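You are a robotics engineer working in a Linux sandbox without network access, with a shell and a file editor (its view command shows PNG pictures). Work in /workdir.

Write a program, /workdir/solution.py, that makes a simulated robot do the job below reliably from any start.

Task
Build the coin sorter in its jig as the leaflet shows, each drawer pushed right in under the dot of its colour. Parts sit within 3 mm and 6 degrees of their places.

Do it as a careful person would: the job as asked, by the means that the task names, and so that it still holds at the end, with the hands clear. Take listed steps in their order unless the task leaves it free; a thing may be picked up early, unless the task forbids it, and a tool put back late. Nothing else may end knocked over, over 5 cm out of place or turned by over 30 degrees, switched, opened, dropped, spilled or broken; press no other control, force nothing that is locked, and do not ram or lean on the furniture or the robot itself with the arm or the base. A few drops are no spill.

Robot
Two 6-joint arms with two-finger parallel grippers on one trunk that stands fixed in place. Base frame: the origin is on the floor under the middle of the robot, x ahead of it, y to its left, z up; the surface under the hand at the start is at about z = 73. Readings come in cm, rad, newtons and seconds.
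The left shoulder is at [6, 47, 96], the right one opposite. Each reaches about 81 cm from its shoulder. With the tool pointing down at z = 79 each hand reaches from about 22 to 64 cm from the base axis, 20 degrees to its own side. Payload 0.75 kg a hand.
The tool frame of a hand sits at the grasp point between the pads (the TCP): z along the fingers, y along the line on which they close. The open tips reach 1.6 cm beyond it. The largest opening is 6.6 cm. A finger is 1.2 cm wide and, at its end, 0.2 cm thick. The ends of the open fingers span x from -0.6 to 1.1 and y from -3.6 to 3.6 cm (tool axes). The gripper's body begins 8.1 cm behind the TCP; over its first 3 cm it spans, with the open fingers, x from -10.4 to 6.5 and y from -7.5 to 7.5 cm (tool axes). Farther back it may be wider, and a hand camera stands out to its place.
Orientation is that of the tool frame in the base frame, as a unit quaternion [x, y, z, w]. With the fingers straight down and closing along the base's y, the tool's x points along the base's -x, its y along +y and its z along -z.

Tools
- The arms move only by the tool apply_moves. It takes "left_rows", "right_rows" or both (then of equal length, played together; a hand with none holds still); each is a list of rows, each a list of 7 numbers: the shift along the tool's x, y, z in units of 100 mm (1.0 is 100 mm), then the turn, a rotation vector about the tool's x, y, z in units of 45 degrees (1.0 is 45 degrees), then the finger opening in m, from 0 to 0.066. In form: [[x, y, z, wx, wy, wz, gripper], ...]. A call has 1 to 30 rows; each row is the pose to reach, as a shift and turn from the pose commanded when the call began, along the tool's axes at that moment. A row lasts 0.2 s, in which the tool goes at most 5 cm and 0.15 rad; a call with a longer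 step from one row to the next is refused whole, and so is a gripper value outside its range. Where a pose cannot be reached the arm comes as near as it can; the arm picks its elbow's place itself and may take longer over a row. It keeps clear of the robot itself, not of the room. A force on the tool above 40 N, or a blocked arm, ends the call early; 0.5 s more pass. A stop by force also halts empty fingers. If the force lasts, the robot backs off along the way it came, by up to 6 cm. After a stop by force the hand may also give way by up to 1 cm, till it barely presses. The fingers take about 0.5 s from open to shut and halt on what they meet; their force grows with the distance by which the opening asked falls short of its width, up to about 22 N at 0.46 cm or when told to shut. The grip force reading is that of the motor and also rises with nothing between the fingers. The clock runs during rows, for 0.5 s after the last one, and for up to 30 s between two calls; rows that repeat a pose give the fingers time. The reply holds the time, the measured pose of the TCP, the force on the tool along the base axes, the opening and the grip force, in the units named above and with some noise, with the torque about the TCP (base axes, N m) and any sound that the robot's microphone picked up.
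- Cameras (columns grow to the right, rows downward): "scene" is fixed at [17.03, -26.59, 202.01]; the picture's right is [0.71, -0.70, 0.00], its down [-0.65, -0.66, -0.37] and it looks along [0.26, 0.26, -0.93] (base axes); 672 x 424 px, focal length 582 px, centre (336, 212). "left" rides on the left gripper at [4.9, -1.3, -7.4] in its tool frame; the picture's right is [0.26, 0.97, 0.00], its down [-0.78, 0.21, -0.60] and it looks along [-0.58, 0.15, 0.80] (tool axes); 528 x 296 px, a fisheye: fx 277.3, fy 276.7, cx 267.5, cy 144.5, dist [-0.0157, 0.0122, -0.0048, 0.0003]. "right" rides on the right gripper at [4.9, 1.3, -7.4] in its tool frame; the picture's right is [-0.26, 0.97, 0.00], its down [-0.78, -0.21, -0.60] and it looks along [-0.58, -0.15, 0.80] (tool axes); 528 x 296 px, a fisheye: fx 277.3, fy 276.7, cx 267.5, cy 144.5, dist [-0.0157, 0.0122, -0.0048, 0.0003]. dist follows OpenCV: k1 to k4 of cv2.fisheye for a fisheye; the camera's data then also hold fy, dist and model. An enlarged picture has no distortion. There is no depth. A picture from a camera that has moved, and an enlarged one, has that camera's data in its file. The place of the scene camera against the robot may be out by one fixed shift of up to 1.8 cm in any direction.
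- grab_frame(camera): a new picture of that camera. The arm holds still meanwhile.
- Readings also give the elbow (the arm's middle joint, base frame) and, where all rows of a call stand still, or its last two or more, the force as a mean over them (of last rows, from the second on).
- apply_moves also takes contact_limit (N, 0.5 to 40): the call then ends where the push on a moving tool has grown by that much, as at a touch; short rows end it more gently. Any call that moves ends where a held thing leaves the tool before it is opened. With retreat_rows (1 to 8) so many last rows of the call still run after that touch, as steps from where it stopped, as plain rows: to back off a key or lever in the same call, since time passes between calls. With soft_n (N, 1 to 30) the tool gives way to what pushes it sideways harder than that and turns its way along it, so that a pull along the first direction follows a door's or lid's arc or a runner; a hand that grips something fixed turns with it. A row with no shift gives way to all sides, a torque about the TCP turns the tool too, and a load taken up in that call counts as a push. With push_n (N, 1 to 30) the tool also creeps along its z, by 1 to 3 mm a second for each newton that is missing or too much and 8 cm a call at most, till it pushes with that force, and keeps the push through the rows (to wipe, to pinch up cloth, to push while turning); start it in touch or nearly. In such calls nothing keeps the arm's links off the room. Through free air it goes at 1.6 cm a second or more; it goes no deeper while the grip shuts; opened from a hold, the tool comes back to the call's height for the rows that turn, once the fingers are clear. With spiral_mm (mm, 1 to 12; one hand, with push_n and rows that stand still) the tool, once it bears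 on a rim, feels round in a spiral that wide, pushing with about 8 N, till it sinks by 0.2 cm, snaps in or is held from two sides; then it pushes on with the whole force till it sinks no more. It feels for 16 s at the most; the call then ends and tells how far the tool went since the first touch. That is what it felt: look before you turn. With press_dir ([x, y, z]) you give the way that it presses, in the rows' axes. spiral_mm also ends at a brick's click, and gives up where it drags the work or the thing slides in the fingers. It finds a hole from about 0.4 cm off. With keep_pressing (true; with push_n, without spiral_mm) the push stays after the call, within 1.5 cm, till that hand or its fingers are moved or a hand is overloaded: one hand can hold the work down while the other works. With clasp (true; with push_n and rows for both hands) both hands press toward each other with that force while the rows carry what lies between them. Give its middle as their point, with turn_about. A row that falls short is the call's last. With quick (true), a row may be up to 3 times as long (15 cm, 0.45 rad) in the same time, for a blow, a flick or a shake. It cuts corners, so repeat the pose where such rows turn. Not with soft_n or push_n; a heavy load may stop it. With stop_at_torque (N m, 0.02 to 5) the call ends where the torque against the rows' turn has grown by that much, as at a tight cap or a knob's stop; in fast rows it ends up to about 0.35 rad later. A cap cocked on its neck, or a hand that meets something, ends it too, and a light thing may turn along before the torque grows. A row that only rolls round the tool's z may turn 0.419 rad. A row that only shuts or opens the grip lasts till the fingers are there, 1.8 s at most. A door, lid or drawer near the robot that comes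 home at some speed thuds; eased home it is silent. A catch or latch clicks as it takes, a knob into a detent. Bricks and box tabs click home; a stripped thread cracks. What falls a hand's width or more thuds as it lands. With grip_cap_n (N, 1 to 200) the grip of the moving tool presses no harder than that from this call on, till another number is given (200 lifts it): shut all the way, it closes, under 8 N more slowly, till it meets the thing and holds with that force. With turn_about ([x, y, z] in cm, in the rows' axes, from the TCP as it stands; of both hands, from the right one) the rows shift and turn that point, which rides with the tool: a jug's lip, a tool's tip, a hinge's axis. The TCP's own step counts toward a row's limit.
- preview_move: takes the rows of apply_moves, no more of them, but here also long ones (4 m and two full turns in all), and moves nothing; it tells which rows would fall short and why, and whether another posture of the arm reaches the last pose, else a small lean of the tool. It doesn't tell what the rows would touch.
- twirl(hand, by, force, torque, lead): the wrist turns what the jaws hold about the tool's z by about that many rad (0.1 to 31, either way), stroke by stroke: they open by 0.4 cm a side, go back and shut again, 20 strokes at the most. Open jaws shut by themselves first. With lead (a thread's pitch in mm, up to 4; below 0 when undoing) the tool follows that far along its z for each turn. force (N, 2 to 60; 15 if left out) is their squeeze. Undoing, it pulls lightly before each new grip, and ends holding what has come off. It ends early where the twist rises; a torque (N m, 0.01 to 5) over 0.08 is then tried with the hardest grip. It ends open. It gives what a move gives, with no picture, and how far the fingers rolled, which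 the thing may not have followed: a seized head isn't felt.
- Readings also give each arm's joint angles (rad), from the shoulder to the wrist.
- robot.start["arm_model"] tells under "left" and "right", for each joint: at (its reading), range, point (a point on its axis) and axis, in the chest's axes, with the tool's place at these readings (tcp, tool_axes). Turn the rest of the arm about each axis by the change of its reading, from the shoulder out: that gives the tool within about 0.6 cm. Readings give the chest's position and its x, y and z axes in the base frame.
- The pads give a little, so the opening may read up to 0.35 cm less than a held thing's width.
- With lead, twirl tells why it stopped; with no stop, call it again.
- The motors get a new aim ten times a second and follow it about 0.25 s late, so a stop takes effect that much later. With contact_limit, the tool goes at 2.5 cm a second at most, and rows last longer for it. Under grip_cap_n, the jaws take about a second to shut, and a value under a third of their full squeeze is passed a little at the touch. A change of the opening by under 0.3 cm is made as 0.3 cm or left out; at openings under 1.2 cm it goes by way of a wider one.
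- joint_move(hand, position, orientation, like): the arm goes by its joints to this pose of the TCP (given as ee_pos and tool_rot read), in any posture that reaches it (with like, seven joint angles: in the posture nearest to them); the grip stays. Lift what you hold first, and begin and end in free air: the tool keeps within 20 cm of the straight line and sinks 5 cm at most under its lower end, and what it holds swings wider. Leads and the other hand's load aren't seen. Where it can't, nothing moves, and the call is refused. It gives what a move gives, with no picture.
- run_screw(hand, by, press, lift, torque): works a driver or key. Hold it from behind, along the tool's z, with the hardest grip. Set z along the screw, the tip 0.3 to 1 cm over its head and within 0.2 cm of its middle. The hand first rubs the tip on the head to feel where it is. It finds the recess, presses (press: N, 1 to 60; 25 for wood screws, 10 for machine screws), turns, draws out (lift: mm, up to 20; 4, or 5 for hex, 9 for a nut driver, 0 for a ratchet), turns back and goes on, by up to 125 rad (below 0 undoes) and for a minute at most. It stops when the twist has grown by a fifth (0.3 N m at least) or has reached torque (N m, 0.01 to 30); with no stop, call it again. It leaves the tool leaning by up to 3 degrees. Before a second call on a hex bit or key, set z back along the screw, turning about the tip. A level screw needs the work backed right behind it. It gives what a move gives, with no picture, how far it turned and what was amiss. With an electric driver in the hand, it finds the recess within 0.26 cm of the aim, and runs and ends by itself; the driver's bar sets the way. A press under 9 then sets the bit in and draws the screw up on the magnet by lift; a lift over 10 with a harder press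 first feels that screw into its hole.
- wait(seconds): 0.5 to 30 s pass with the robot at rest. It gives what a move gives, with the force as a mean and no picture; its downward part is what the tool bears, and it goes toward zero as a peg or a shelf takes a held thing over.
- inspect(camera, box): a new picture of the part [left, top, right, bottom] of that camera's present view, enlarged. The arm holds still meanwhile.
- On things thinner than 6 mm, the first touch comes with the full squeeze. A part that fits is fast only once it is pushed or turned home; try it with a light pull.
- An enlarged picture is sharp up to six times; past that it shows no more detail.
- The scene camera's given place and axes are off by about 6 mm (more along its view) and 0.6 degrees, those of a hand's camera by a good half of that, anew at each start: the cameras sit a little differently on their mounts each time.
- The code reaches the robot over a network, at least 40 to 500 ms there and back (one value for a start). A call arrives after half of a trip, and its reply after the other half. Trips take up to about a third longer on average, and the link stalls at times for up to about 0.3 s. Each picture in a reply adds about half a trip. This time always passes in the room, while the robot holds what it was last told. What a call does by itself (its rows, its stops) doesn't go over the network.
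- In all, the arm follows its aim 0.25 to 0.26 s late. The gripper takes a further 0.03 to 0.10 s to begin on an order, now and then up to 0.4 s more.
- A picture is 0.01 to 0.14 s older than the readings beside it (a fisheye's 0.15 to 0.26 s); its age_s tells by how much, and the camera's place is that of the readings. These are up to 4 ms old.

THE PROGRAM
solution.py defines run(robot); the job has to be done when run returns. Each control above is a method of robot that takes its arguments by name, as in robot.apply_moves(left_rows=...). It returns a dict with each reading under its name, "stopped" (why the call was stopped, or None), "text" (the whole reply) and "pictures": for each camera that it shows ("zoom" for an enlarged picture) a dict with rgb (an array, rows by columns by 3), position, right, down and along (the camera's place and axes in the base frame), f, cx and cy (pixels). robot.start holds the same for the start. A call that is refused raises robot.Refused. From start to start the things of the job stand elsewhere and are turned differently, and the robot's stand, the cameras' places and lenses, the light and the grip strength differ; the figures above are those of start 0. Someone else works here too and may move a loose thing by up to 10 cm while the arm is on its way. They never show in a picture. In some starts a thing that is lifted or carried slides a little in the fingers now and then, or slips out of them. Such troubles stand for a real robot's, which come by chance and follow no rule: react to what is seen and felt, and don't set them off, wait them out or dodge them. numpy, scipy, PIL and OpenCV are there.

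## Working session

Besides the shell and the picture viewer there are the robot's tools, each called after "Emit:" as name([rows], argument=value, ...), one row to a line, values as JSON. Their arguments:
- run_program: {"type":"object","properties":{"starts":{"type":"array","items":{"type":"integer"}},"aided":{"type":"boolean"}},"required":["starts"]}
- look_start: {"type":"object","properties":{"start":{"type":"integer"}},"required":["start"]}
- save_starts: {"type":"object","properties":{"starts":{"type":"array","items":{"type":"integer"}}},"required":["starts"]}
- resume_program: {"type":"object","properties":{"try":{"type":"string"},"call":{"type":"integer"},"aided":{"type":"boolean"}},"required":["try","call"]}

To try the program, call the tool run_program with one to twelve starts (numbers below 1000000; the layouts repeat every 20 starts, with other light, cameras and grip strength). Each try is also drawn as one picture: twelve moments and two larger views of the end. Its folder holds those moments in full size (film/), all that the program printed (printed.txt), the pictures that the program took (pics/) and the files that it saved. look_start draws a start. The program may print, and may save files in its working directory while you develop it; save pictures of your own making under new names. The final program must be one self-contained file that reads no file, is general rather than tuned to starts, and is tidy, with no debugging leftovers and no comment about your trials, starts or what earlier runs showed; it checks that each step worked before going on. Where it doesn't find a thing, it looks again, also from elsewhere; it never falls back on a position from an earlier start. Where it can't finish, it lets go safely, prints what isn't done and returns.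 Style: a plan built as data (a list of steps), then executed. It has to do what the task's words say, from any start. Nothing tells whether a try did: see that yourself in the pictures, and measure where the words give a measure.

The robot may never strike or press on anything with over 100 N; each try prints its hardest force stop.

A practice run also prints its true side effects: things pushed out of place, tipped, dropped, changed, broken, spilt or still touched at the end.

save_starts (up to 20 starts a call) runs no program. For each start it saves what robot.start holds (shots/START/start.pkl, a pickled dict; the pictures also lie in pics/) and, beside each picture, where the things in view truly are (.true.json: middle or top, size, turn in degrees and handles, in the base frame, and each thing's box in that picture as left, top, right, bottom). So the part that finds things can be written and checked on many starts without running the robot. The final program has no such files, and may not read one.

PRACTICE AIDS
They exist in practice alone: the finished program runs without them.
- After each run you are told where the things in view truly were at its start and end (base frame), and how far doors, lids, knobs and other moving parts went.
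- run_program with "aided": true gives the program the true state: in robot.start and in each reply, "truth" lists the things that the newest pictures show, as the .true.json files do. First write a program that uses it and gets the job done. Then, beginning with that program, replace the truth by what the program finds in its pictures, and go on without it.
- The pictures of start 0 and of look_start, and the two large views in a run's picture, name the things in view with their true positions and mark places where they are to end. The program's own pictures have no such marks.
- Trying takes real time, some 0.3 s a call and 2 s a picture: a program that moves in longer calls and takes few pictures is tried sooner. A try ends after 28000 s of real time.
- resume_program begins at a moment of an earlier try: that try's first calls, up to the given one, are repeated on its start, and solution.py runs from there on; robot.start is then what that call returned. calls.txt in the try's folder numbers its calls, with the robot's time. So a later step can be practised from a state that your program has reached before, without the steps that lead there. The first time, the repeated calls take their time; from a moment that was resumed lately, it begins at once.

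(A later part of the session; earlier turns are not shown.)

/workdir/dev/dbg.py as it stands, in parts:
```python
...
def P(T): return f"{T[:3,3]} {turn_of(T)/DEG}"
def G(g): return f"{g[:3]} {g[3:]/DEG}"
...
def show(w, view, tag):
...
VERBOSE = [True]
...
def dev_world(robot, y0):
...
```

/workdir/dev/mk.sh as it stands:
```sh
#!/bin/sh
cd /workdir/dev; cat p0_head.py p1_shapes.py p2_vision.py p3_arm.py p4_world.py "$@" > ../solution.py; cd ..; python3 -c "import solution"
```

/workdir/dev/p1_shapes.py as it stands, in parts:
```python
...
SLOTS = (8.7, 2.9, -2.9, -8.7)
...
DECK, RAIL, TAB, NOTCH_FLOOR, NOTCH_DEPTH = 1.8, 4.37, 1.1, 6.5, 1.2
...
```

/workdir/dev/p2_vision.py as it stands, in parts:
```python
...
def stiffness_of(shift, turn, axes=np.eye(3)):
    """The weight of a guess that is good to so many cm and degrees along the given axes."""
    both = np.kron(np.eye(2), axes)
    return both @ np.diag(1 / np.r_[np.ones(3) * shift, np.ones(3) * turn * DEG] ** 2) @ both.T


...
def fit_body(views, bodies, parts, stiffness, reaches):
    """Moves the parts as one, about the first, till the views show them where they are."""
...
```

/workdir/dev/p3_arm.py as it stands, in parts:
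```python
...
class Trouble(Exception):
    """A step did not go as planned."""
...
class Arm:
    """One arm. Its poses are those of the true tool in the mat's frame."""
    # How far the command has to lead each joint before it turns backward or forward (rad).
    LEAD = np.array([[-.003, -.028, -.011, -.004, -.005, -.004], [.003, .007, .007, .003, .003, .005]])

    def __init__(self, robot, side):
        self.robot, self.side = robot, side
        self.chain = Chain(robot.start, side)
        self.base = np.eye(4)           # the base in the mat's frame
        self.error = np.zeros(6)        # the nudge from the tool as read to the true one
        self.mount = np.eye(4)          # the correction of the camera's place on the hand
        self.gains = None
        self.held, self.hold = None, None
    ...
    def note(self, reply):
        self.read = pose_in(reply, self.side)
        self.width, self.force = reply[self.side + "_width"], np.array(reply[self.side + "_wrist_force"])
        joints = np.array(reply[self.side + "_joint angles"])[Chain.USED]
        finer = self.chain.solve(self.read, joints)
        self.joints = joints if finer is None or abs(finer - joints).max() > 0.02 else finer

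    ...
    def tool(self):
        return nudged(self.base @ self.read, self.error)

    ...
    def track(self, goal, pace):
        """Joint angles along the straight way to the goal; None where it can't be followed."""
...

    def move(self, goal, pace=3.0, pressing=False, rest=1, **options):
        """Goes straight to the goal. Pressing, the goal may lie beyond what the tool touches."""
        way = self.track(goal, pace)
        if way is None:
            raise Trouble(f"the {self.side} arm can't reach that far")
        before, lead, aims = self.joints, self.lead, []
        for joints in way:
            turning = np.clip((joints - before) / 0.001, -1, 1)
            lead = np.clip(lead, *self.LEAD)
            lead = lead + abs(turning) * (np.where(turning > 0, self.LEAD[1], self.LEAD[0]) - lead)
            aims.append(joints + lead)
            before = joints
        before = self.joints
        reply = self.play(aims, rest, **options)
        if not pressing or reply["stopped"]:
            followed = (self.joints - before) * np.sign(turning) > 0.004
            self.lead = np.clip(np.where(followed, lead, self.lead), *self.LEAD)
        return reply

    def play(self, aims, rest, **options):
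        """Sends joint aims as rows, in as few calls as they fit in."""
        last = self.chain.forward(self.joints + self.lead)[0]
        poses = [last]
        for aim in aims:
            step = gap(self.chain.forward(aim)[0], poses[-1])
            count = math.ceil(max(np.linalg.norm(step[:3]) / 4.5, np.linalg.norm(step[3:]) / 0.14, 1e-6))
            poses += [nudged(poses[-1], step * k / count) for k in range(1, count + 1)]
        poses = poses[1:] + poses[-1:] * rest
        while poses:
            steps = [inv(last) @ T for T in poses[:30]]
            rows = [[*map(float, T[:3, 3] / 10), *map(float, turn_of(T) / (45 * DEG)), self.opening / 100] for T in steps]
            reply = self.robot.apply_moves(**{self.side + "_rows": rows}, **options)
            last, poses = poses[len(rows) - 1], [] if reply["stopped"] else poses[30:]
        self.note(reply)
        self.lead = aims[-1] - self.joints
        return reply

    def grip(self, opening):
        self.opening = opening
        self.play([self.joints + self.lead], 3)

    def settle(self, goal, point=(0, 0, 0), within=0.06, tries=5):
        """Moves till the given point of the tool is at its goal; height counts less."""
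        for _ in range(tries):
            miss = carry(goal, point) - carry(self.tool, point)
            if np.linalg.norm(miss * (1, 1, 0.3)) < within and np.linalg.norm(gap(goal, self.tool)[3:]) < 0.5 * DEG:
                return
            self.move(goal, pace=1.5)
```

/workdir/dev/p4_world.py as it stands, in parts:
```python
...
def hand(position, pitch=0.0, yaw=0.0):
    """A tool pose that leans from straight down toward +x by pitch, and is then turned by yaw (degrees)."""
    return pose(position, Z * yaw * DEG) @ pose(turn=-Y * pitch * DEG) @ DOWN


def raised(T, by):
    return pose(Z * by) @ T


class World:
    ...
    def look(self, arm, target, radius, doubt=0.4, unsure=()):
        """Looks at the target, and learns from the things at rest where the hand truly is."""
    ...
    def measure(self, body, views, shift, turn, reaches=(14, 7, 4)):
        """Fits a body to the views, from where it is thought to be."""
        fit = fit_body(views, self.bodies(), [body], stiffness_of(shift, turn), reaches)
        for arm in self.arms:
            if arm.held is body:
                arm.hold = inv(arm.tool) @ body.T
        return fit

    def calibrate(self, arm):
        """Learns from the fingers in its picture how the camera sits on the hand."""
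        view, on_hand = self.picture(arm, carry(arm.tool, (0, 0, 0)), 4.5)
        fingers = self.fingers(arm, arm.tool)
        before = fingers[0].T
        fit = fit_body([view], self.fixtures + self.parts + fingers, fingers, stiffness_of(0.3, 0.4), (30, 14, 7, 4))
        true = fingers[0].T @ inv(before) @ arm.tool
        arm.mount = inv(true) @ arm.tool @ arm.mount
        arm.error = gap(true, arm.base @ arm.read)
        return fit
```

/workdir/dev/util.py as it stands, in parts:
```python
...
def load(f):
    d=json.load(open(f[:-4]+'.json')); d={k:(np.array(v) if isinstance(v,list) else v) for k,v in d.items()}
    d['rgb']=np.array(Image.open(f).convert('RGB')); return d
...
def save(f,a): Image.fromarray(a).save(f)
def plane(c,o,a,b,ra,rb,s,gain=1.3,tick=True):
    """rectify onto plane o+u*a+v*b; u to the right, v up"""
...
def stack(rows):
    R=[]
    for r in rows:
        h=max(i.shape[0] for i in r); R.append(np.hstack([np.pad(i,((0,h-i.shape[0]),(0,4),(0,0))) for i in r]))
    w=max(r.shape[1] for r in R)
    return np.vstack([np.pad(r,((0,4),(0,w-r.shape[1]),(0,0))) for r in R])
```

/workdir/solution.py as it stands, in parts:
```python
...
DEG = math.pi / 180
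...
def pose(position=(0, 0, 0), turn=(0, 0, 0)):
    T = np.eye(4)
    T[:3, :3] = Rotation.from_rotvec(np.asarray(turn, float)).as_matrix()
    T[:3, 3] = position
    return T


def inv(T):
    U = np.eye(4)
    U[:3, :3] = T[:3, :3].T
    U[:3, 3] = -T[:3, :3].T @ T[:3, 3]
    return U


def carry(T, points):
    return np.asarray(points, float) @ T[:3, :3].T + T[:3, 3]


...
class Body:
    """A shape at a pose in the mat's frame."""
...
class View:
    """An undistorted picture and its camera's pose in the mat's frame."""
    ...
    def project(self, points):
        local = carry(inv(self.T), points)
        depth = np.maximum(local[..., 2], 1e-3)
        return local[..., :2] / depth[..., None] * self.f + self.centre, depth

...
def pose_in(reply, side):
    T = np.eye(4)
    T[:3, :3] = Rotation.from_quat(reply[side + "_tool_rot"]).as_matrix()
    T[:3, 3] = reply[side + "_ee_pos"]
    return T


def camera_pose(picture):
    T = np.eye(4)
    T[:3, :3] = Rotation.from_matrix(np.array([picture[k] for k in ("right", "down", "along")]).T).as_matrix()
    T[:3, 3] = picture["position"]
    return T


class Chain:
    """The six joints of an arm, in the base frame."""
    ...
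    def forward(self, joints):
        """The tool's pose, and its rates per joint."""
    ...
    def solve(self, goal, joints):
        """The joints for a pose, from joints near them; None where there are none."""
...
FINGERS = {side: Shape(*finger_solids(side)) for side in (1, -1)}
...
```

View /workdir/pics/a.png

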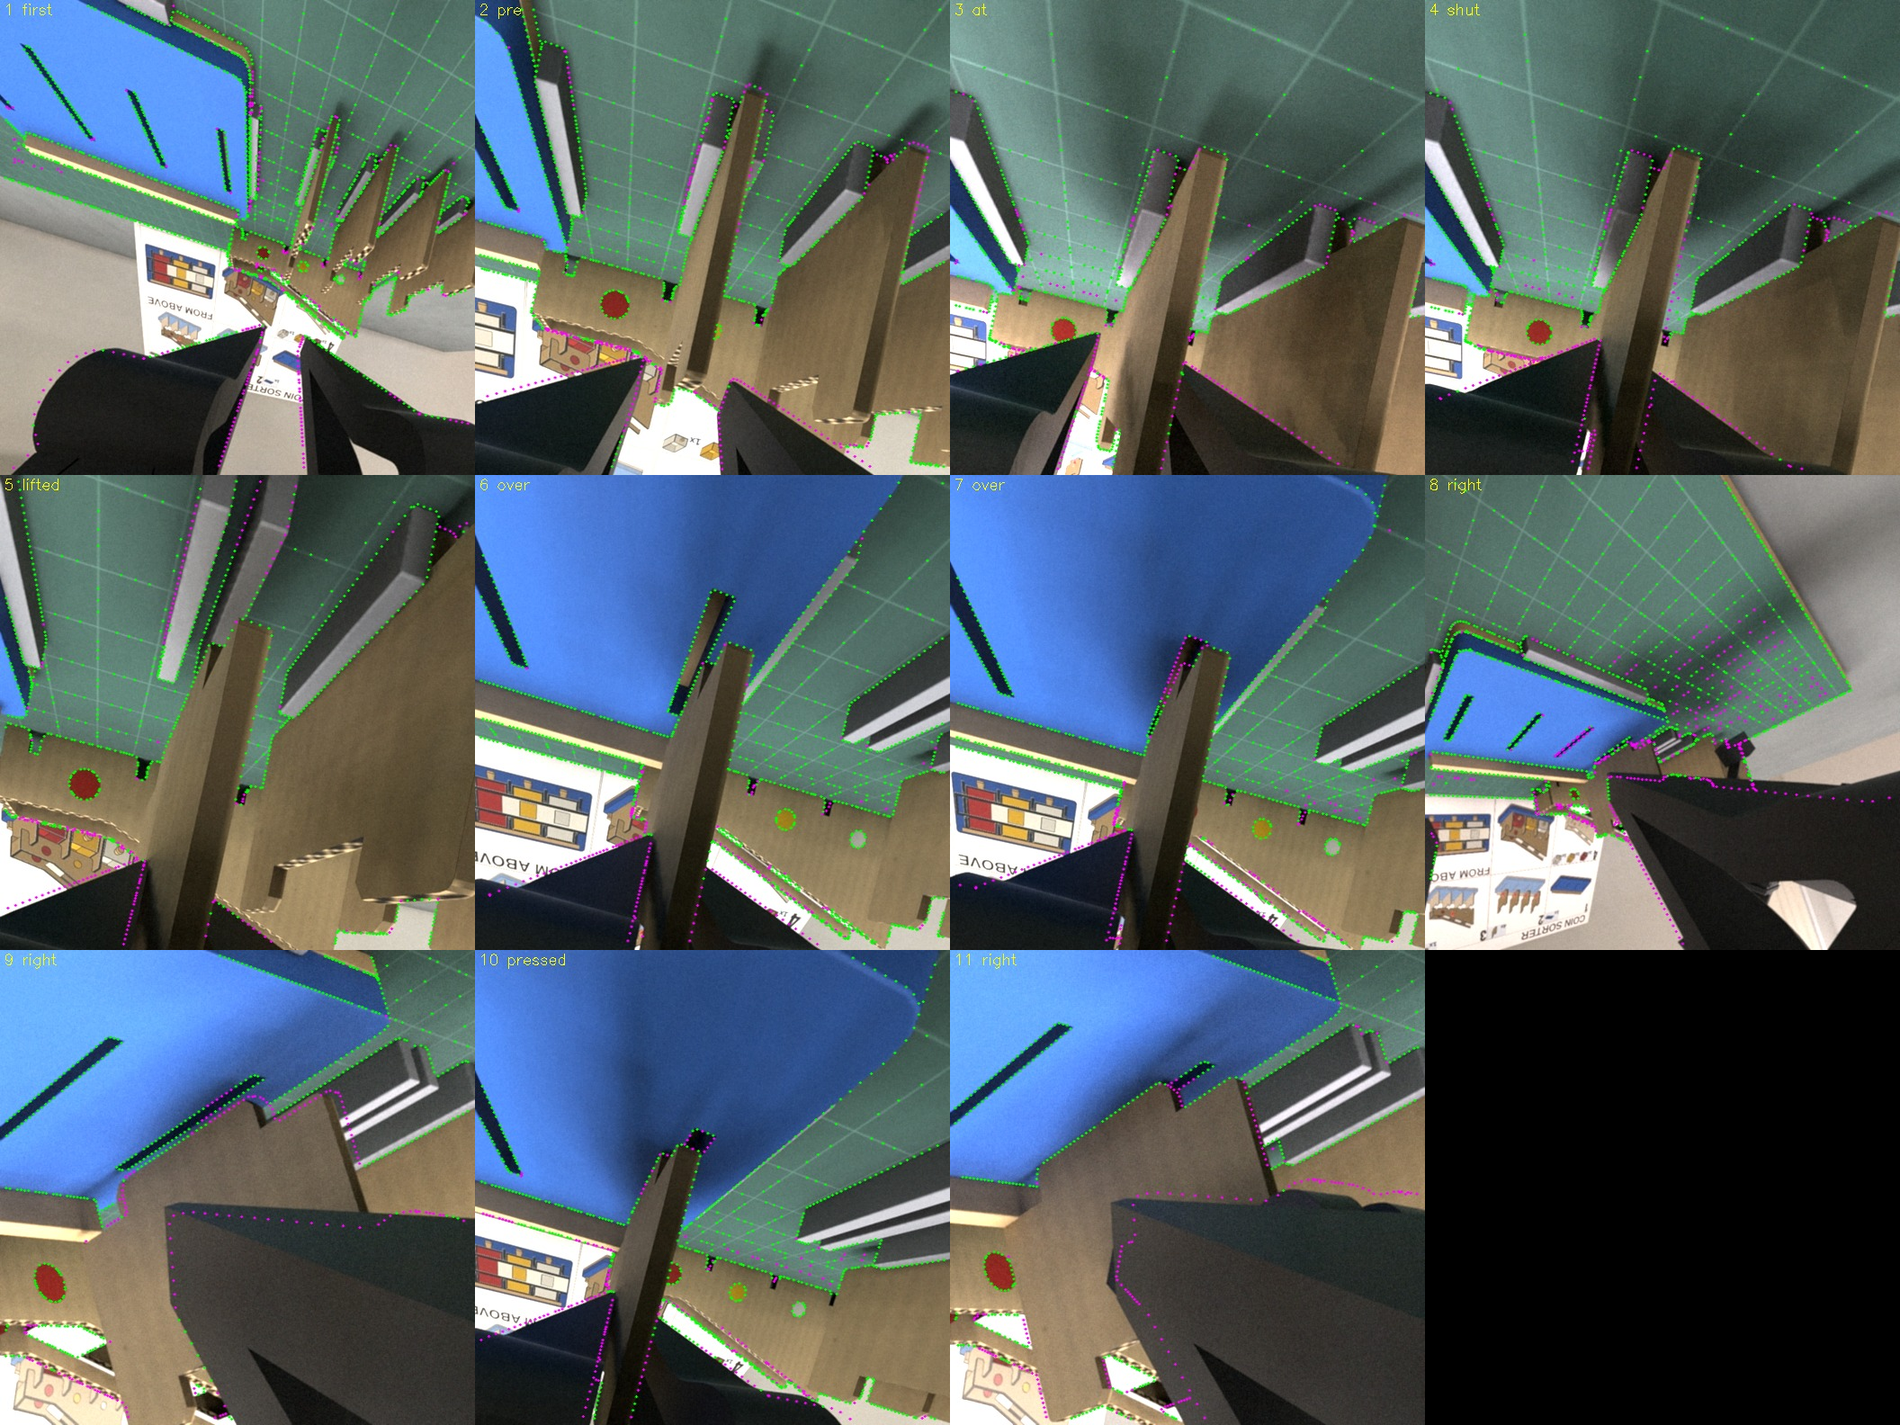

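```bash
cd /workdir/dev; cat > t10.py <<'E'
import sys,pickle
sys.path.insert(0,'/workdir')
from solution import *
np.set_printoptions(suppress=True,precision=1,linewidth=220,floatmode='fixed',sign=' ')
st=pickle.load(open('../shots/%s/start.pkl'%sys.argv[1].split('start')[1],'rb'))
L=pickle.load(open(sys.argv[1]+'/log.pkl','rb'))
h=sys.argv[2]; ch=Chain(st,h); C=pose_in(st,h); q0=None
for n,(name,kw,o) in enumerate(L,1):
    if name!='apply_moves' or h+'_rows' not in kw: continue
    r=np.array(kw[h+'_rows'][-1]); C=C@pose(r[:3]*10,r[3:6]*45*DEG)
    q=ch.solve(pose_in(o,h),np.array(o[h+'_joint angles'])[ch.USED]); qc=ch.solve(C,q)
    if qc is None: break
    if q0 is not None: print('%3d'%n,len(kw[h+'_rows']),'dcmd',' '.join('%6.1f'%x for x in (qc-c0)*1e3),'| dq',' '.join('%6.1f'%x for x in (q-q0)*1e3),'| slack',' '.join('%5.1f'%x for x in (qc-q)*1e3),o[h+'_wrist_force'])
    q0,c0=q,qc
E
python3 t10.py ../runs/006_start0 left
```

```text
  5 4 dcmd  -57.3  206.0  -39.1 -255.6  -59.4  243.0 | dq  -50.3  213.0  -33.6 -256.1  -52.1  247.1 | slack  -4.7   5.6   3.5 -14.3  -7.0  12.2 [-4.8, 4.6, 3.4]
  7 2 dcmd  -10.2   26.5   -2.8  -26.8   -9.1   21.7 | dq  -11.9   23.1   -1.4  -35.4  -10.5   24.5 | slack  -3.0   9.0   2.2  -5.7  -5.6   9.4 [-4.2, 4.6, 3.2]
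  8 2 dcmd    7.9    3.2   -1.4   16.4    9.1  -12.3 | dq    2.1    1.8   -0.5   12.4    1.1   -7.7 | slack   2.8  10.5   1.3  -1.7   2.4   4.8 [-1.9, 4.0, 2.5]
  9 7 dcmd  -80.6  131.8 -131.1  -74.5  -53.8   12.9 | dq  -75.3  129.3 -120.6  -72.6  -48.8   17.0 | slack  -2.5  13.0  -9.1  -3.6  -2.7   0.7 [-4.9, 3.2, 4.1]
 10 2 dcmd    6.7    2.4  -11.5   15.2   10.1   -7.9 | dq   -0.1    5.2  -17.9   16.3    2.3  -19.8 | slack   4.3  10.2  -2.7  -4.7   5.2  12.7 [-4.2, 5.0, 2.6]
 11 2 dcmd    1.0  -38.0   24.7  -15.2   -1.0   21.1 | dq   -0.2   -0.8   12.1  -12.8   -1.2   19.6 | slack   5.5 -27.0   9.9  -7.1   5.3  14.1 [5.8, -4.2, -4.8]
 12 2 dcmd    1.2   -2.2  -23.5   11.6    1.2  -16.6 | dq    4.0   -1.0  -11.7    7.9    5.9   -8.8 | slack   2.6 -28.2  -2.0  -3.5   0.6   6.4 [0.0, 1.5, -3.5]
 13 2 dcmd   -8.8   -0.9   23.9  -10.6  -12.9   10.4 | dq   -7.9   -4.4   15.5  -14.3  -15.2    9.9 | slack   1.7 -24.6   6.5   0.2   3.0   7.0 [5.8, -6.0, -5.3]
 14 2 dcmd   10.9   38.6  -27.8   18.1   18.1  -17.8 | dq    9.9    5.8  -18.3   17.2   20.1  -11.0 | slack   2.7   8.1  -3.0   1.2   1.0   0.2 [-4.3, 4.4, 2.2]
 16 4 dcmd    0.0   -0.0    0.0    0.0    0.0   -0.0 | dq    0.4    1.2   -4.8   13.2    1.8  -17.0 | slack   2.3   7.0   1.7 -12.0  -0.8  17.2 [-3.5, 3.6, 3.1]
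 18 4 dcmd   -0.2  -83.3   19.1   71.3   -9.4  -89.7 | dq    0.5  -48.5   10.1   63.9   -7.3  -82.8 | slack   1.6 -27.9  10.8  -4.6  -2.9  10.3 [3.8, -5.1, -5.0]
 19 3 dcmd   -0.1  -48.0    2.7   60.9    2.1  -75.9 | dq    0.5  -47.1    2.5   61.2    1.0  -78.1 | slack   1.0 -28.8  11.0  -4.8  -1.8  12.4 [5.1, -5.3, -4.0]
 21 4 dcmd   91.3  176.2 -314.2  181.3  102.4 -169.1 | dq   85.9  143.6 -304.2  177.4   97.7 -165.2 | slack   6.4   3.8   0.9  -0.9   2.9   8.5 [-4.3, 6.7, 1.9]
 22 3 dcmd    4.6   30.0   24.7  -38.5  -14.6   52.9 | dq    5.8   30.0    8.6  -27.0   -5.9   44.2 | slack   5.2   3.8  16.9 -12.3  -5.8  17.2 [1.0, -0.9, 2.5]
 23 2 dcmd   -7.5  -16.7  -19.1   -4.6   -0.8   -3.9 | dq   -3.6    0.1   -3.7  -12.1   -7.2    2.2 | slack   1.4 -13.0   1.6  -4.9   0.6  11.2 [-3.7, 3.6, -0.4]
 24 2 dcmd    6.1  -10.6   17.7   15.0   14.3   -5.7 | dq    2.5    0.9    6.7    4.8    9.0    1.5 | slack   5.0 -24.5  12.6   5.3   5.8   3.9 [5.3, -5.2, -2.6]
 25 2 dcmd   -1.9   -8.5  -22.1    2.3  -10.6   -3.9 | dq   -1.0   -1.8   -8.0   10.5   -6.6  -11.1 | slack   4.1 -31.2  -1.5  -2.9   1.8  11.1 [-0.3, 0.5, -3.2]
 26 2 dcmd    1.5   15.0   21.2  -13.9   11.9   15.4 | dq    0.3   -0.5    8.7  -17.0    9.7   25.1 | slack   5.3 -15.7  11.1   0.3   4.1   1.4 [3.9, -4.1, -1.8]
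 28 2 dcmd    0.1   39.2  -26.3   -8.9  -16.3    6.2 | dq    1.3   19.4  -16.4    1.4   -4.6   -5.4 | slack   4.1   4.0   1.2 -10.0  -7.6  13.0 [-5.8, 6.0, 2.9]
 29 2 dcmd   -6.0    0.5   25.5  -10.2   -3.5   11.2 | dq   -1.9    0.5   16.4  -12.6   -9.1   14.1 | slack  -0.0   4.1  10.2  -7.6  -2.0  10.0 [0.3, 0.1, 1.7]
 30 2 dcmd    4.3   -4.6  -26.7    9.5   13.5  -12.0 | dq   -0.3   -0.2   -5.9   -2.5    2.3    0.4 | slack   4.5  -0.4 -10.5   4.4   9.2  -2.4 [-3.8, 5.6, 1.0]
 35 4 dcmd    3.1   21.1   -5.9  -17.6    5.2   26.9 | dq    4.9   16.5  -18.1   -5.7   13.8   13.7 | slack   2.8   4.2   1.7  -7.5   0.6  10.8 [-4.5, 7.1, 2.6]
 36 5 dcmd   -5.9   11.0   16.3  -10.1   -9.3   13.8 | dq    0.7    1.9    3.1  -16.4    2.3   18.6 | slack  -3.8  13.3  14.9  -1.3 -11.0   6.0 [0.1, -2.9, 6.9]
 37 6 dcmd   -0.1   11.2   -2.1  -10.1   -1.2   13.5 | dq   -1.1    1.2    3.9  -18.8   -2.7   12.4 | slack  -2.8  23.4   8.9   7.4  -9.4   7.1 [0.6, 0.0, 10.1]
 38 8 dcmd   -0.0   11.3  -15.0   -6.0   -1.1   13.4 | dq   -0.8    8.2  -10.6   -0.2    2.6    1.6 | slack  -2.1  26.5   4.5   1.6 -13.1  18.9 [-7.0, 6.7, 12.5]
 39 9 dcmd   -0.0   13.8    9.4  -15.6   -1.2   15.7 | dq   -0.1    4.0    1.3  -27.3    0.2   22.1 | slack  -2.0  36.3  12.6  13.3 -14.4  12.4 [-3.7, 5.2, 15.7]
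 40 12 dcmd   -0.1   18.6  -17.2  -10.6   -1.3   20.5 | dq    0.3   10.1  -12.8  -12.6    5.1   14.8 | slack  -2.3  44.8   8.2  15.3 -20.8  18.1 [-7.2, 6.6, 19.2]
```

```bash
cd /workdir/dev; cat > t11.py <<'E'
import sys,pickle
sys.path.insert(0,'/workdir')
from solution import *
from util import plane,stack,save
def cam(d): return dict(rgb=np.uint8(np.clip(d['rgb']*d['gains'],0,255)),f=d['f'],cx=d['cx'],cy=d['cy'],position=d['T'][:3,3],right=d['T'][:3,0],down=d['T'][:3,1],along=d['T'][:3,2])
if __name__=='__main__':
    ims=[]
    for n in (9,11):
        d=pickle.load(open('../runs/006_start0/v%03d.pkl'%n,'rb')); T=[T for k,T in d['bodies'] if k=='wall'][0]
        ims.append(plane(cam(d),carry(T,(0,-.25,0)),T[:3,0],T[:3,2],(-5,5),(-1,4),90,1.6))
    save('../pics/a.png',stack([[ims[0]],[ims[1]]]))
    # stiffness
    st=pickle.load(open('../shots/0/start.pkl','rb')); L=pickle.load(open('../runs/006_start0/log.pkl','rb'))
    h='left'; ch=Chain(st,h); C=pose_in(st,h); S=[];Tq=[]
    for n,(name,kw,o) in enumerate(L,1):
        if name!='apply_moves' or h+'_rows' not in kw: continue
        r=np.array(kw[h+'_rows'][-1]); C=C@pose(r[:3]*10,r[3:6]*45*DEG)
        q=ch.solve(pose_in(o,h),np.array(o[h+'_joint angles'])[ch.USED]); qc=ch.solve(C,q)
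        J=ch.forward(q)[1]; tau=-J.T@np.r_[np.array(o[h+'_wrist_force'])/100,o[h+'_moment']]
        qr=np.array(o[h+'_joint angles'])[ch.USED]
        S.append(qc-q);Tq.append(tau); print(n,(qc-q)*1e3,(qc-qr)*1e3,tau, o[h+'_tool_rot'])
    S=np.array(S);Tq=np.array(Tq)
    for j in range(6):
        p=np.polyfit(Tq[:,j],S[:,j]*1e3,1); print(j,p,np.std(S[:,j]*1e3-np.polyval(p,Tq[:,j])))
E
python3 t11.py
```

```text
2 [  2.22  12.62   9.01 -14.77   0.33  16.22] [  2.22  12.87   7.49 -11.3   -0.06  13.73] [ 0.07  1.46  1.32  0.3   0.1  -0.06] [0.001, 0.89, 0.003, 0.456]
5 [ -4.69   5.63   3.5  -14.3   -6.97  12.16] [ -4.03   7.92   1.34 -12.91  -6.46  12.77] [ 0.59  0.9  -1.29 -0.4  -0.94 -0.01] [0.017, 0.887, 0.009, 0.461]
7 [-2.96  9.01  2.18 -5.67 -5.57  9.4 ] [-2.23  9.41  0.58 -5.69 -5.59  9.47] [ 0.72  0.86 -1.2  -0.32 -0.91  0.01] [0.022, 0.888, 0.01, 0.46]
8 [ 2.82 10.48  1.34 -1.69  2.39  4.84] [ 3.68 12.63  1.22 -2.26  3.48  4.16] [ 0.98  0.7  -0.78 -0.17 -0.65  0.05] [0.021, 0.889, 0.012, 0.457]
9 [-2.48 13.01 -9.12 -3.6  -2.66  0.73] [-1.94 14.42 -7.89 -6.75 -3.35  3.08] [ 0.12  1.3  -0.77 -0.26 -0.73 -0.04] [0.022, 0.89, 0.012, 0.456]
10 [ 4.29 10.16 -2.69 -4.68  5.15 12.67] [ 4.72 10.81 -3.36 -1.51  4.72  9.22] [ 0.81  0.37 -1.5  -0.35 -0.5   0.04] [0.021, 0.889, 0.013, 0.457]
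11 [  5.5  -27.03   9.86  -7.09   5.3   14.13] [  5.77 -27.16  10.3   -8.74   3.71  15.28] [-0.17 -1.48  1.02  0.23  0.82 -0.04] [0.02, 0.89, 0.012, 0.456]
12 [  2.62 -28.2   -1.96  -3.47   0.63   6.38] [  1.93 -27.36  -2.21  -5.18  -0.06   6.71] [ 0.5  -2.06 -1.44 -0.32  0.35  0.04] [0.019, 0.888, 0.011, 0.46]
13 [  1.72 -24.62   6.45   0.21   3.01   6.96] [  2.1  -23.22   7.68  -1.79   3.09   9.15] [-0.81 -1.53  1.34  0.32  0.83 -0.03] [0.022, 0.89, 0.009, 0.455]
14 [ 2.72  8.12 -3.04  1.17  1.    0.2 ] [ 2.04  8.33 -3.09  2.33 -1.78 -0.63] [ 0.5   0.23 -1.47 -0.34 -0.37  0.04] [0.018, 0.887, 0.012, 0.461]
16 [  2.31   6.96   1.75 -11.98  -0.75  17.17] [  2.04   8.33   1.91 -13.67  -1.78  19.37] [ 0.58  0.9  -0.81 -0.21 -0.67  0.02] [0.019, 0.888, 0.015, 0.46]
18 [  1.57 -27.88  10.75  -4.56  -2.86  10.26] [  0.83 -27.99  11.    -7.34  -4.15  12.67] [-1.1  -1.86  0.57  0.21  0.92  0.05] [0.023, 0.89, 0.017, 0.456]
19 [  1.04 -28.78  10.95  -4.83  -1.77  12.45] [  1.76 -26.99   9.72  -7.46  -2.05  15.77] [-0.74 -1.3   1.15  0.26  0.83 -0.02] [0.024, 0.89, 0.018, 0.456]
21 [ 6.41  3.76  0.86 -0.86  2.87  8.49] [ 6.05  6.16 -2.52  1.88  4.33  5.65] [ 1.32  0.37 -1.53 -0.31 -1.02  0.03] [0.014, 0.88, 0.011, 0.475]
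22 [  5.2    3.75  16.92 -12.34  -5.79  17.17] [  5.69   5.19  15.16 -12.62  -6.26  18.54] [ 0.14  1.61  1.21  0.31 -0.21 -0.05] [0.016, 0.882, 0.012, 0.471]
23 [  1.37 -13.04   1.61  -4.88   0.59  11.16] [  1.22 -11.52   2.1   -7.25  -2.11  12.69] [ 0.41 -0.92 -1.71 -0.44 -0.68  0.04] [0.019, 0.88, 0.009, 0.474]
24 [  4.99 -24.5   12.64   5.3    5.84   3.92] [  6.31 -22.09  12.82   1.75   5.17   6.98] [-0.68 -0.57  1.36  0.5   1.13  0.11] [0.017, 0.881, 0.014, 0.472]
25 [  4.07 -31.16  -1.49  -2.86   1.83  11.12] [  4.43 -30.59  -1.33  -2.91  -0.4   12.12] [ 0.23 -1.94 -1.23 -0.37 -0.03 -0.03] [0.017, 0.882, 0.01, 0.471]
26 [  5.32 -15.74  11.07   0.26   4.1    1.41] [  5.93 -15.63  11.89  -3.79   2.52   4.55] [-0.57 -0.29  1.14  0.22  0.95 -0.08] [0.012, 0.88, 0.012, 0.475]
28 [  4.08   4.02   1.17 -10.04  -7.57  12.96] [ 4.03  5.57 -0.41 -6.67 -6.77 10.72] [ 0.82  0.6  -1.53 -0.49 -1.28 -0.07] [0.016, 0.881, 0.012, 0.473]
29 [-0.03  4.05 10.21 -7.59 -1.98 10.01] [-0.    6.1   9.07 -6.85 -1.3   9.91] [ 0.13  1.03  0.62  0.22 -0.13  0.02] [0.019, 0.882, 0.012, 0.47]
30 [  4.51  -0.37 -10.52   4.36   9.21  -2.38] [  4.26   0.47 -12.58   4.64   9.22  -2.05] [ 1.04 -0.3  -1.69 -0.51 -0.7  -0.02] [0.018, 0.881, 0.011, 0.473]
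35 [ 2.79  4.2   1.66 -7.55  0.61 10.75] [ 3.41  5.55  0.5  -7.98  0.37 10.81] [ 1.46  0.43 -1.62 -0.46 -1.06 -0.02] [0.013, 0.878, 0.012, 0.477]
36 [ -3.82  13.34  14.92  -1.32 -10.99   6.02] [-2.5  14.59 13.81 -0.11 -8.96  6.63] [-1.15  4.34  2.94  0.73 -0.08 -0.07] [0.012, 0.877, 0.011, 0.481]
37 [-2.82 23.35  8.9   7.38 -9.43  7.1 ] [ -2.59  23.81   7.72  10.83 -10.14   5.16] [ 0.24  5.96  3.4   0.99 -0.72 -0.01] [0.015, 0.875, 0.01, 0.484]
38 [ -2.08  26.49   4.52   1.58 -13.05  18.85] [ -2.64  28.15   3.71   0.8  -13.19  19.52] [ 0.65  5.95  1.16  0.36 -2.    0.04] [0.013, 0.874, 0.01, 0.485]
39 [ -1.97  36.27  12.62  13.27 -14.42  12.38] [ -2.64  36.93  11.12  15.21 -14.35  11.18] [ 0.98  8.58  3.47  1.3  -2.07  0.1 ] [0.015, 0.871, 0.008, 0.491]
40 [ -2.31  44.84   8.21  15.33 -20.82  18.07] [ -2.69  46.57   5.87  16.63 -19.63  17.66] [ 0.49 10.19  3.64  1.38 -2.73  0.15] [0.012, 0.868, 0.006, 0.496]
0 [0.35 1.42] 3.159637137980934
1 [ 5.83 -6.31] 9.583625082455555
2 [3.03 4.1 ] 4.371332880312292
3 [ 8.3  -3.39] 5.753258277397304
4 [ 4.74 -0.25] 5.119558914359229
5 [13.06  9.58] 5.482559888560343
```

View /workdir/pics/a.png

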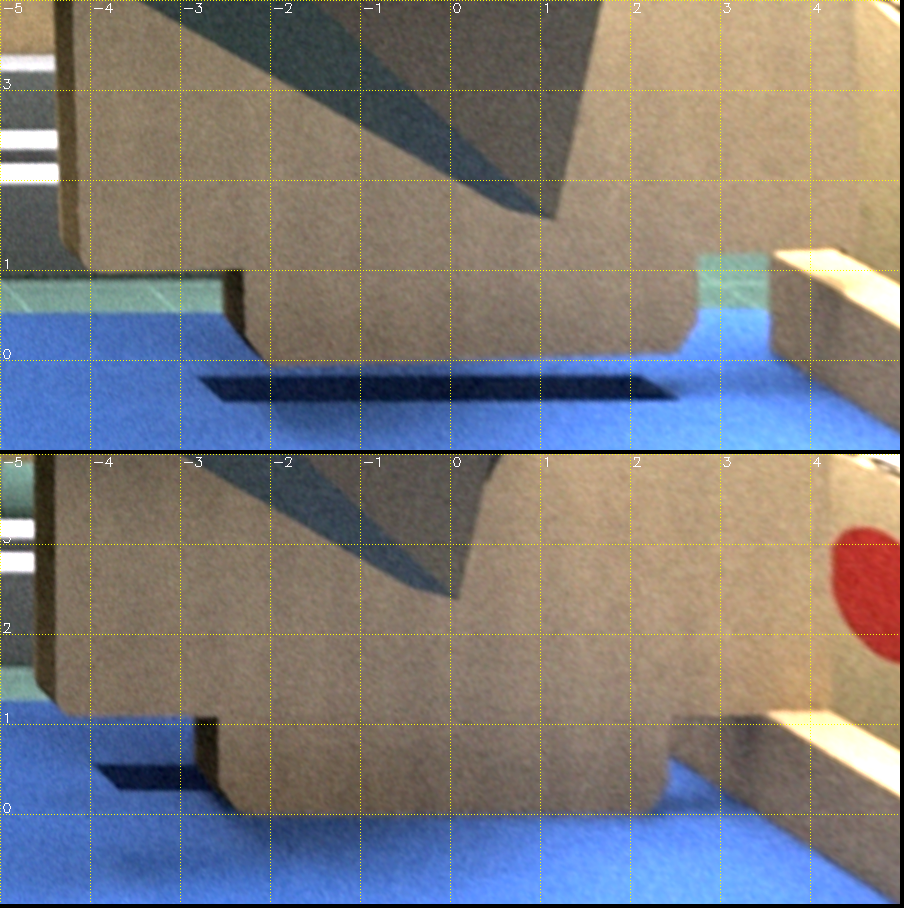

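```bash
cd /workdir/dev; cat > t12.py <<'E'
import sys,pickle
sys.path.insert(0,'/workdir')
from solution import *
from util import stack,save
st,L=pickle.load(open('../runs/005_start0/log.pkl','rb'))
ims=[]
for (t,o),(t0,o0) in zip(L[1:],L):
    if t[0]=='zoom' and t[1]=='left' and isinstance(t[2],float):
        p=o['pictures']['zoom']; T=inv(pose_in(o0,'left'))@camera_pose(p)
        v=View(p,T,np.ones(3)*1.5); w=t[2]
        b=[Body('f',s,pose(Y*sd*w/2)) for sd,s in FINGERS.items()]
        im=np.uint8(np.clip((v.rgb/255)**.5*255,0,255))
        for B in b:
            for c in B.shape.faces[:6]:
                uv=v.project(carry(B.T,c))[0]; cv2.polylines(im,[np.int32((uv-.5)*8)],True,(255,255,0),1,cv2.LINE_AA,3)
        ims.append(im)
save('../pics/a.png',cv2.resize(stack([ims[:2],ims[2:]]),None,fx=1.5,fy=1.5))
E
python3 t12.py
```

```text
(no output)
```

View /workdir/pics/a.png

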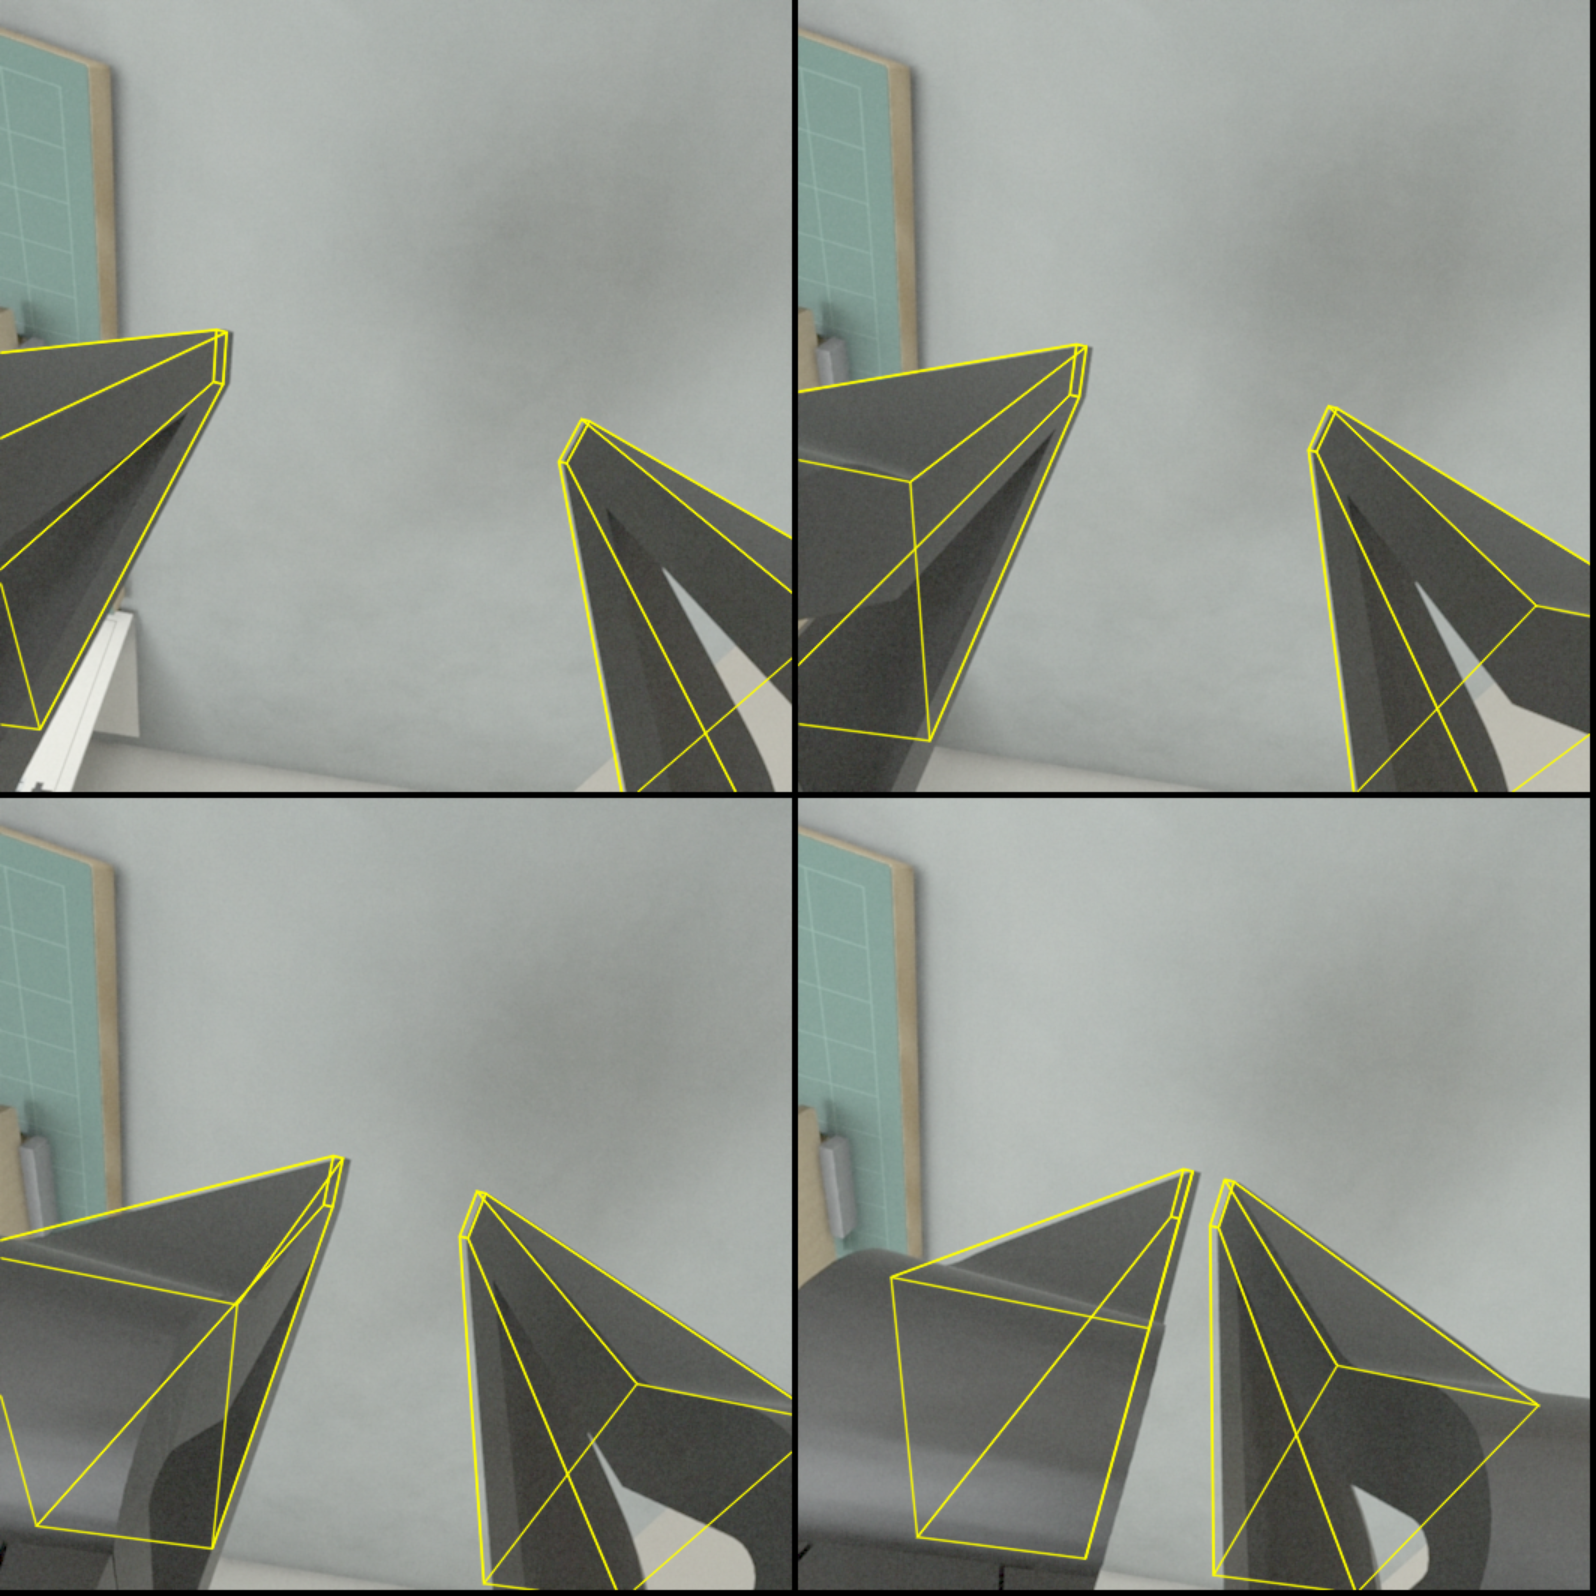

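```bash
cd /workdir/dev; python3 - <<'E'
s=open('p3_arm.py').read()
s=s.replace("""    LEAD = np.array([[-.003, -.028, -.011, -.004, -.005, -.004], [.003, .007, .007, .003, .003, .005]])
""","""    LEAD = np.array([[-.0025, -.025, -.005, -.002, -.002, -.002], [.0025, .007, .005, .002, .002, .002]])
    STIFFNESS = np.array([280, 185, 215, 70, 130, 60]) * 100.0  # N cm per rad
""")
a=s.index("    def move(self"); b=s.index("    def play(")
s=s[:a]+'''    def move(self, goal, pace=3.0, push=None, rest=1, **options):
        """Goes straight to the goal, leaning on what it meets there with the force push."""
        way = self.track(goal, pace)
        if way is None:
            raise Trouble(f"the {self.side} arm can't reach that far")
        before, lead, aims = self.joints, self.lead, []
        load = np.zeros(6)
        if push is not None:
            load = self.chain.forward(way[-1])[1][:3].T @ self.base[:3, :3].T @ push / self.STIFFNESS
        for joints in way:
            turning = np.clip((joints + load - before) / 0.001, -1, 1)
            lead = np.clip(lead, *self.LEAD)
            lead = lead + abs(turning) * (np.where(turning > 0, self.LEAD[1], self.LEAD[0]) - lead)
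            aims.append(joints + lead + load)
            before = joints
        before = self.joints
        reply = self.play(aims, rest, **options)
        if push is None or reply["stopped"]:
            followed = (self.joints - before) * np.sign(turning) > 0.004
            self.lead = np.clip(np.where(followed, lead, self.lead), *self.LEAD)
        return reply

'''+s[b:]
open('p3_arm.py','w').write(s)
s=open('p4_world.py').read()
s=s.replace("""        fit = fit_body([view], self.fixtures + self.parts + fingers, fingers, stiffness_of(0.3, 0.4), (30, 14, 7, 4))
""","""        across = stiffness_of((0.3, 0.3, 0.02), 0.03, view.T[:3, :3])
        fit = fit_body([view], self.fixtures + self.parts + fingers, fingers, across, (40, 20, 10, 5))
""")
open('p4_world.py','w').write(s)
E
cat > e1.py <<'E'
def experiment(robot):
    w = dev_world(robot, 0)
    L, R = w.arms
    R.move(hand((-20, -30, 25), 20))
    wall = w.walls[0]
    grasp = hand((-0.5, 0, 5.3), 55)
    L.opening = 2.0
    L.move(pose((-6, 0, 12))@wall.T@grasp)
    v = w.look(L, (-1, 12, 0), 25, doubt=1.5); print(v.fit, v.fit.grid, G(L.error)); show(w, v, 'first')
    print(w.calibrate(L), P(L.mount))
    L.move(pose((-4.5, 0, 4))@wall.T@grasp)
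    v = w.look(L, carry(wall.T, (0, 0, 3)), 8, doubt=0.6); print(v.fit, v.fit.grid, G(L.error)); show(w, v, 'pre')
    L.settle(pose((-4.1, 0, 2.9))@wall.T@grasp)
    L.move(wall.T@grasp, pace=1.)
    L.settle(wall.T@grasp)
    L.grip(0); print('width', L.width, robot.last['left_gripper_force'], P(inv(wall.T@grasp)@L.tool))
    L.held, L.hold = wall, inv(L.tool)@wall.T
    L.move(raised(L.tool, 4), pace=1)
    seat = w.plinth.T@pose((0, SLOTS[0], DECK-TAB))
    def see(tag):
        v = w.look(L, carry(seat, (-1, 0, 2.5)), 7)
        f = w.measure(wall, [v], .2, 2); print(v.fit, G(L.error), f, 'hold', P(grasp@L.hold), 'REL', P(inv(seat)@wall.T)); show(w, v, tag)
    def at(x, y, z, roll=0): return seat@pose((x, y, z), X*roll*DEG)@inv(L.hold)
    def tell(tag): print('     ', tag, 'wall', P(inv(seat)@L.tool@L.hold), L.force, L.width)
    L.move(at(0, 0, 4)); see('high')
    VERBOSE[0] = False
    for trial, (x0, y0) in enumerate(((0, -.35), (.1, -.5), (-.15, -.2))):
        L.move(at(x0, y0, 2, -10)); L.settle(at(x0, y0, 1.5, -10), L.hold[:3, 3]); tell('hover')
        if trial == 0: see('hover'); L.settle(at(x0, y0, 1.5, -10), L.hold[:3, 3]); tell('hover')
        L.move(at(x0, y0, 1.1, -10), push=-4*Z); tell('touch')
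        for y in np.arange(y0+.15, .5, .15):
            L.move(at(x0, y, 1.1, -10), push=-4*Z); tell('sweep %.2f' % y)
        see('swept')
        L.move(at(0, 0, .8, -3), push=-5*Z, pace=.2); tell('upright')
        L.move(at(0, 0, .3, 0), push=-5*Z, pace=.2); tell('down')
        L.move(at(0, 0, 0, 0), push=-10*Z); tell('home')
        L.move(at(0, 0, 0, 0), push=-20*Z); tell('home')
        see('home')
        L.move(at(0, 0, 0, 0)); tell('ease')
        L.move(at(0, 0, 1., 0), pace=.3); tell('pull')
        L.move(at(0, 0, 2.5, 0), pace=.5); tell('pull')
        see('out')
    L.settle(at(0, .2, 1.3), L.hold[:3, 3]); tell('hover')
    o = robot.apply_moves(left_rows=[[0, 0, 0, 0, 0, 0, 0]]*3, push_n=12, spiral_mm=5, press_dir=[float(k) for k in L.tool[:3, :3].T@-Z]); print(o['text'][-600:])
    L.note(o); tell('spiral'); see('spiral')
E
./mk.sh dbg.py e1.py
```

```text
(no output)
```

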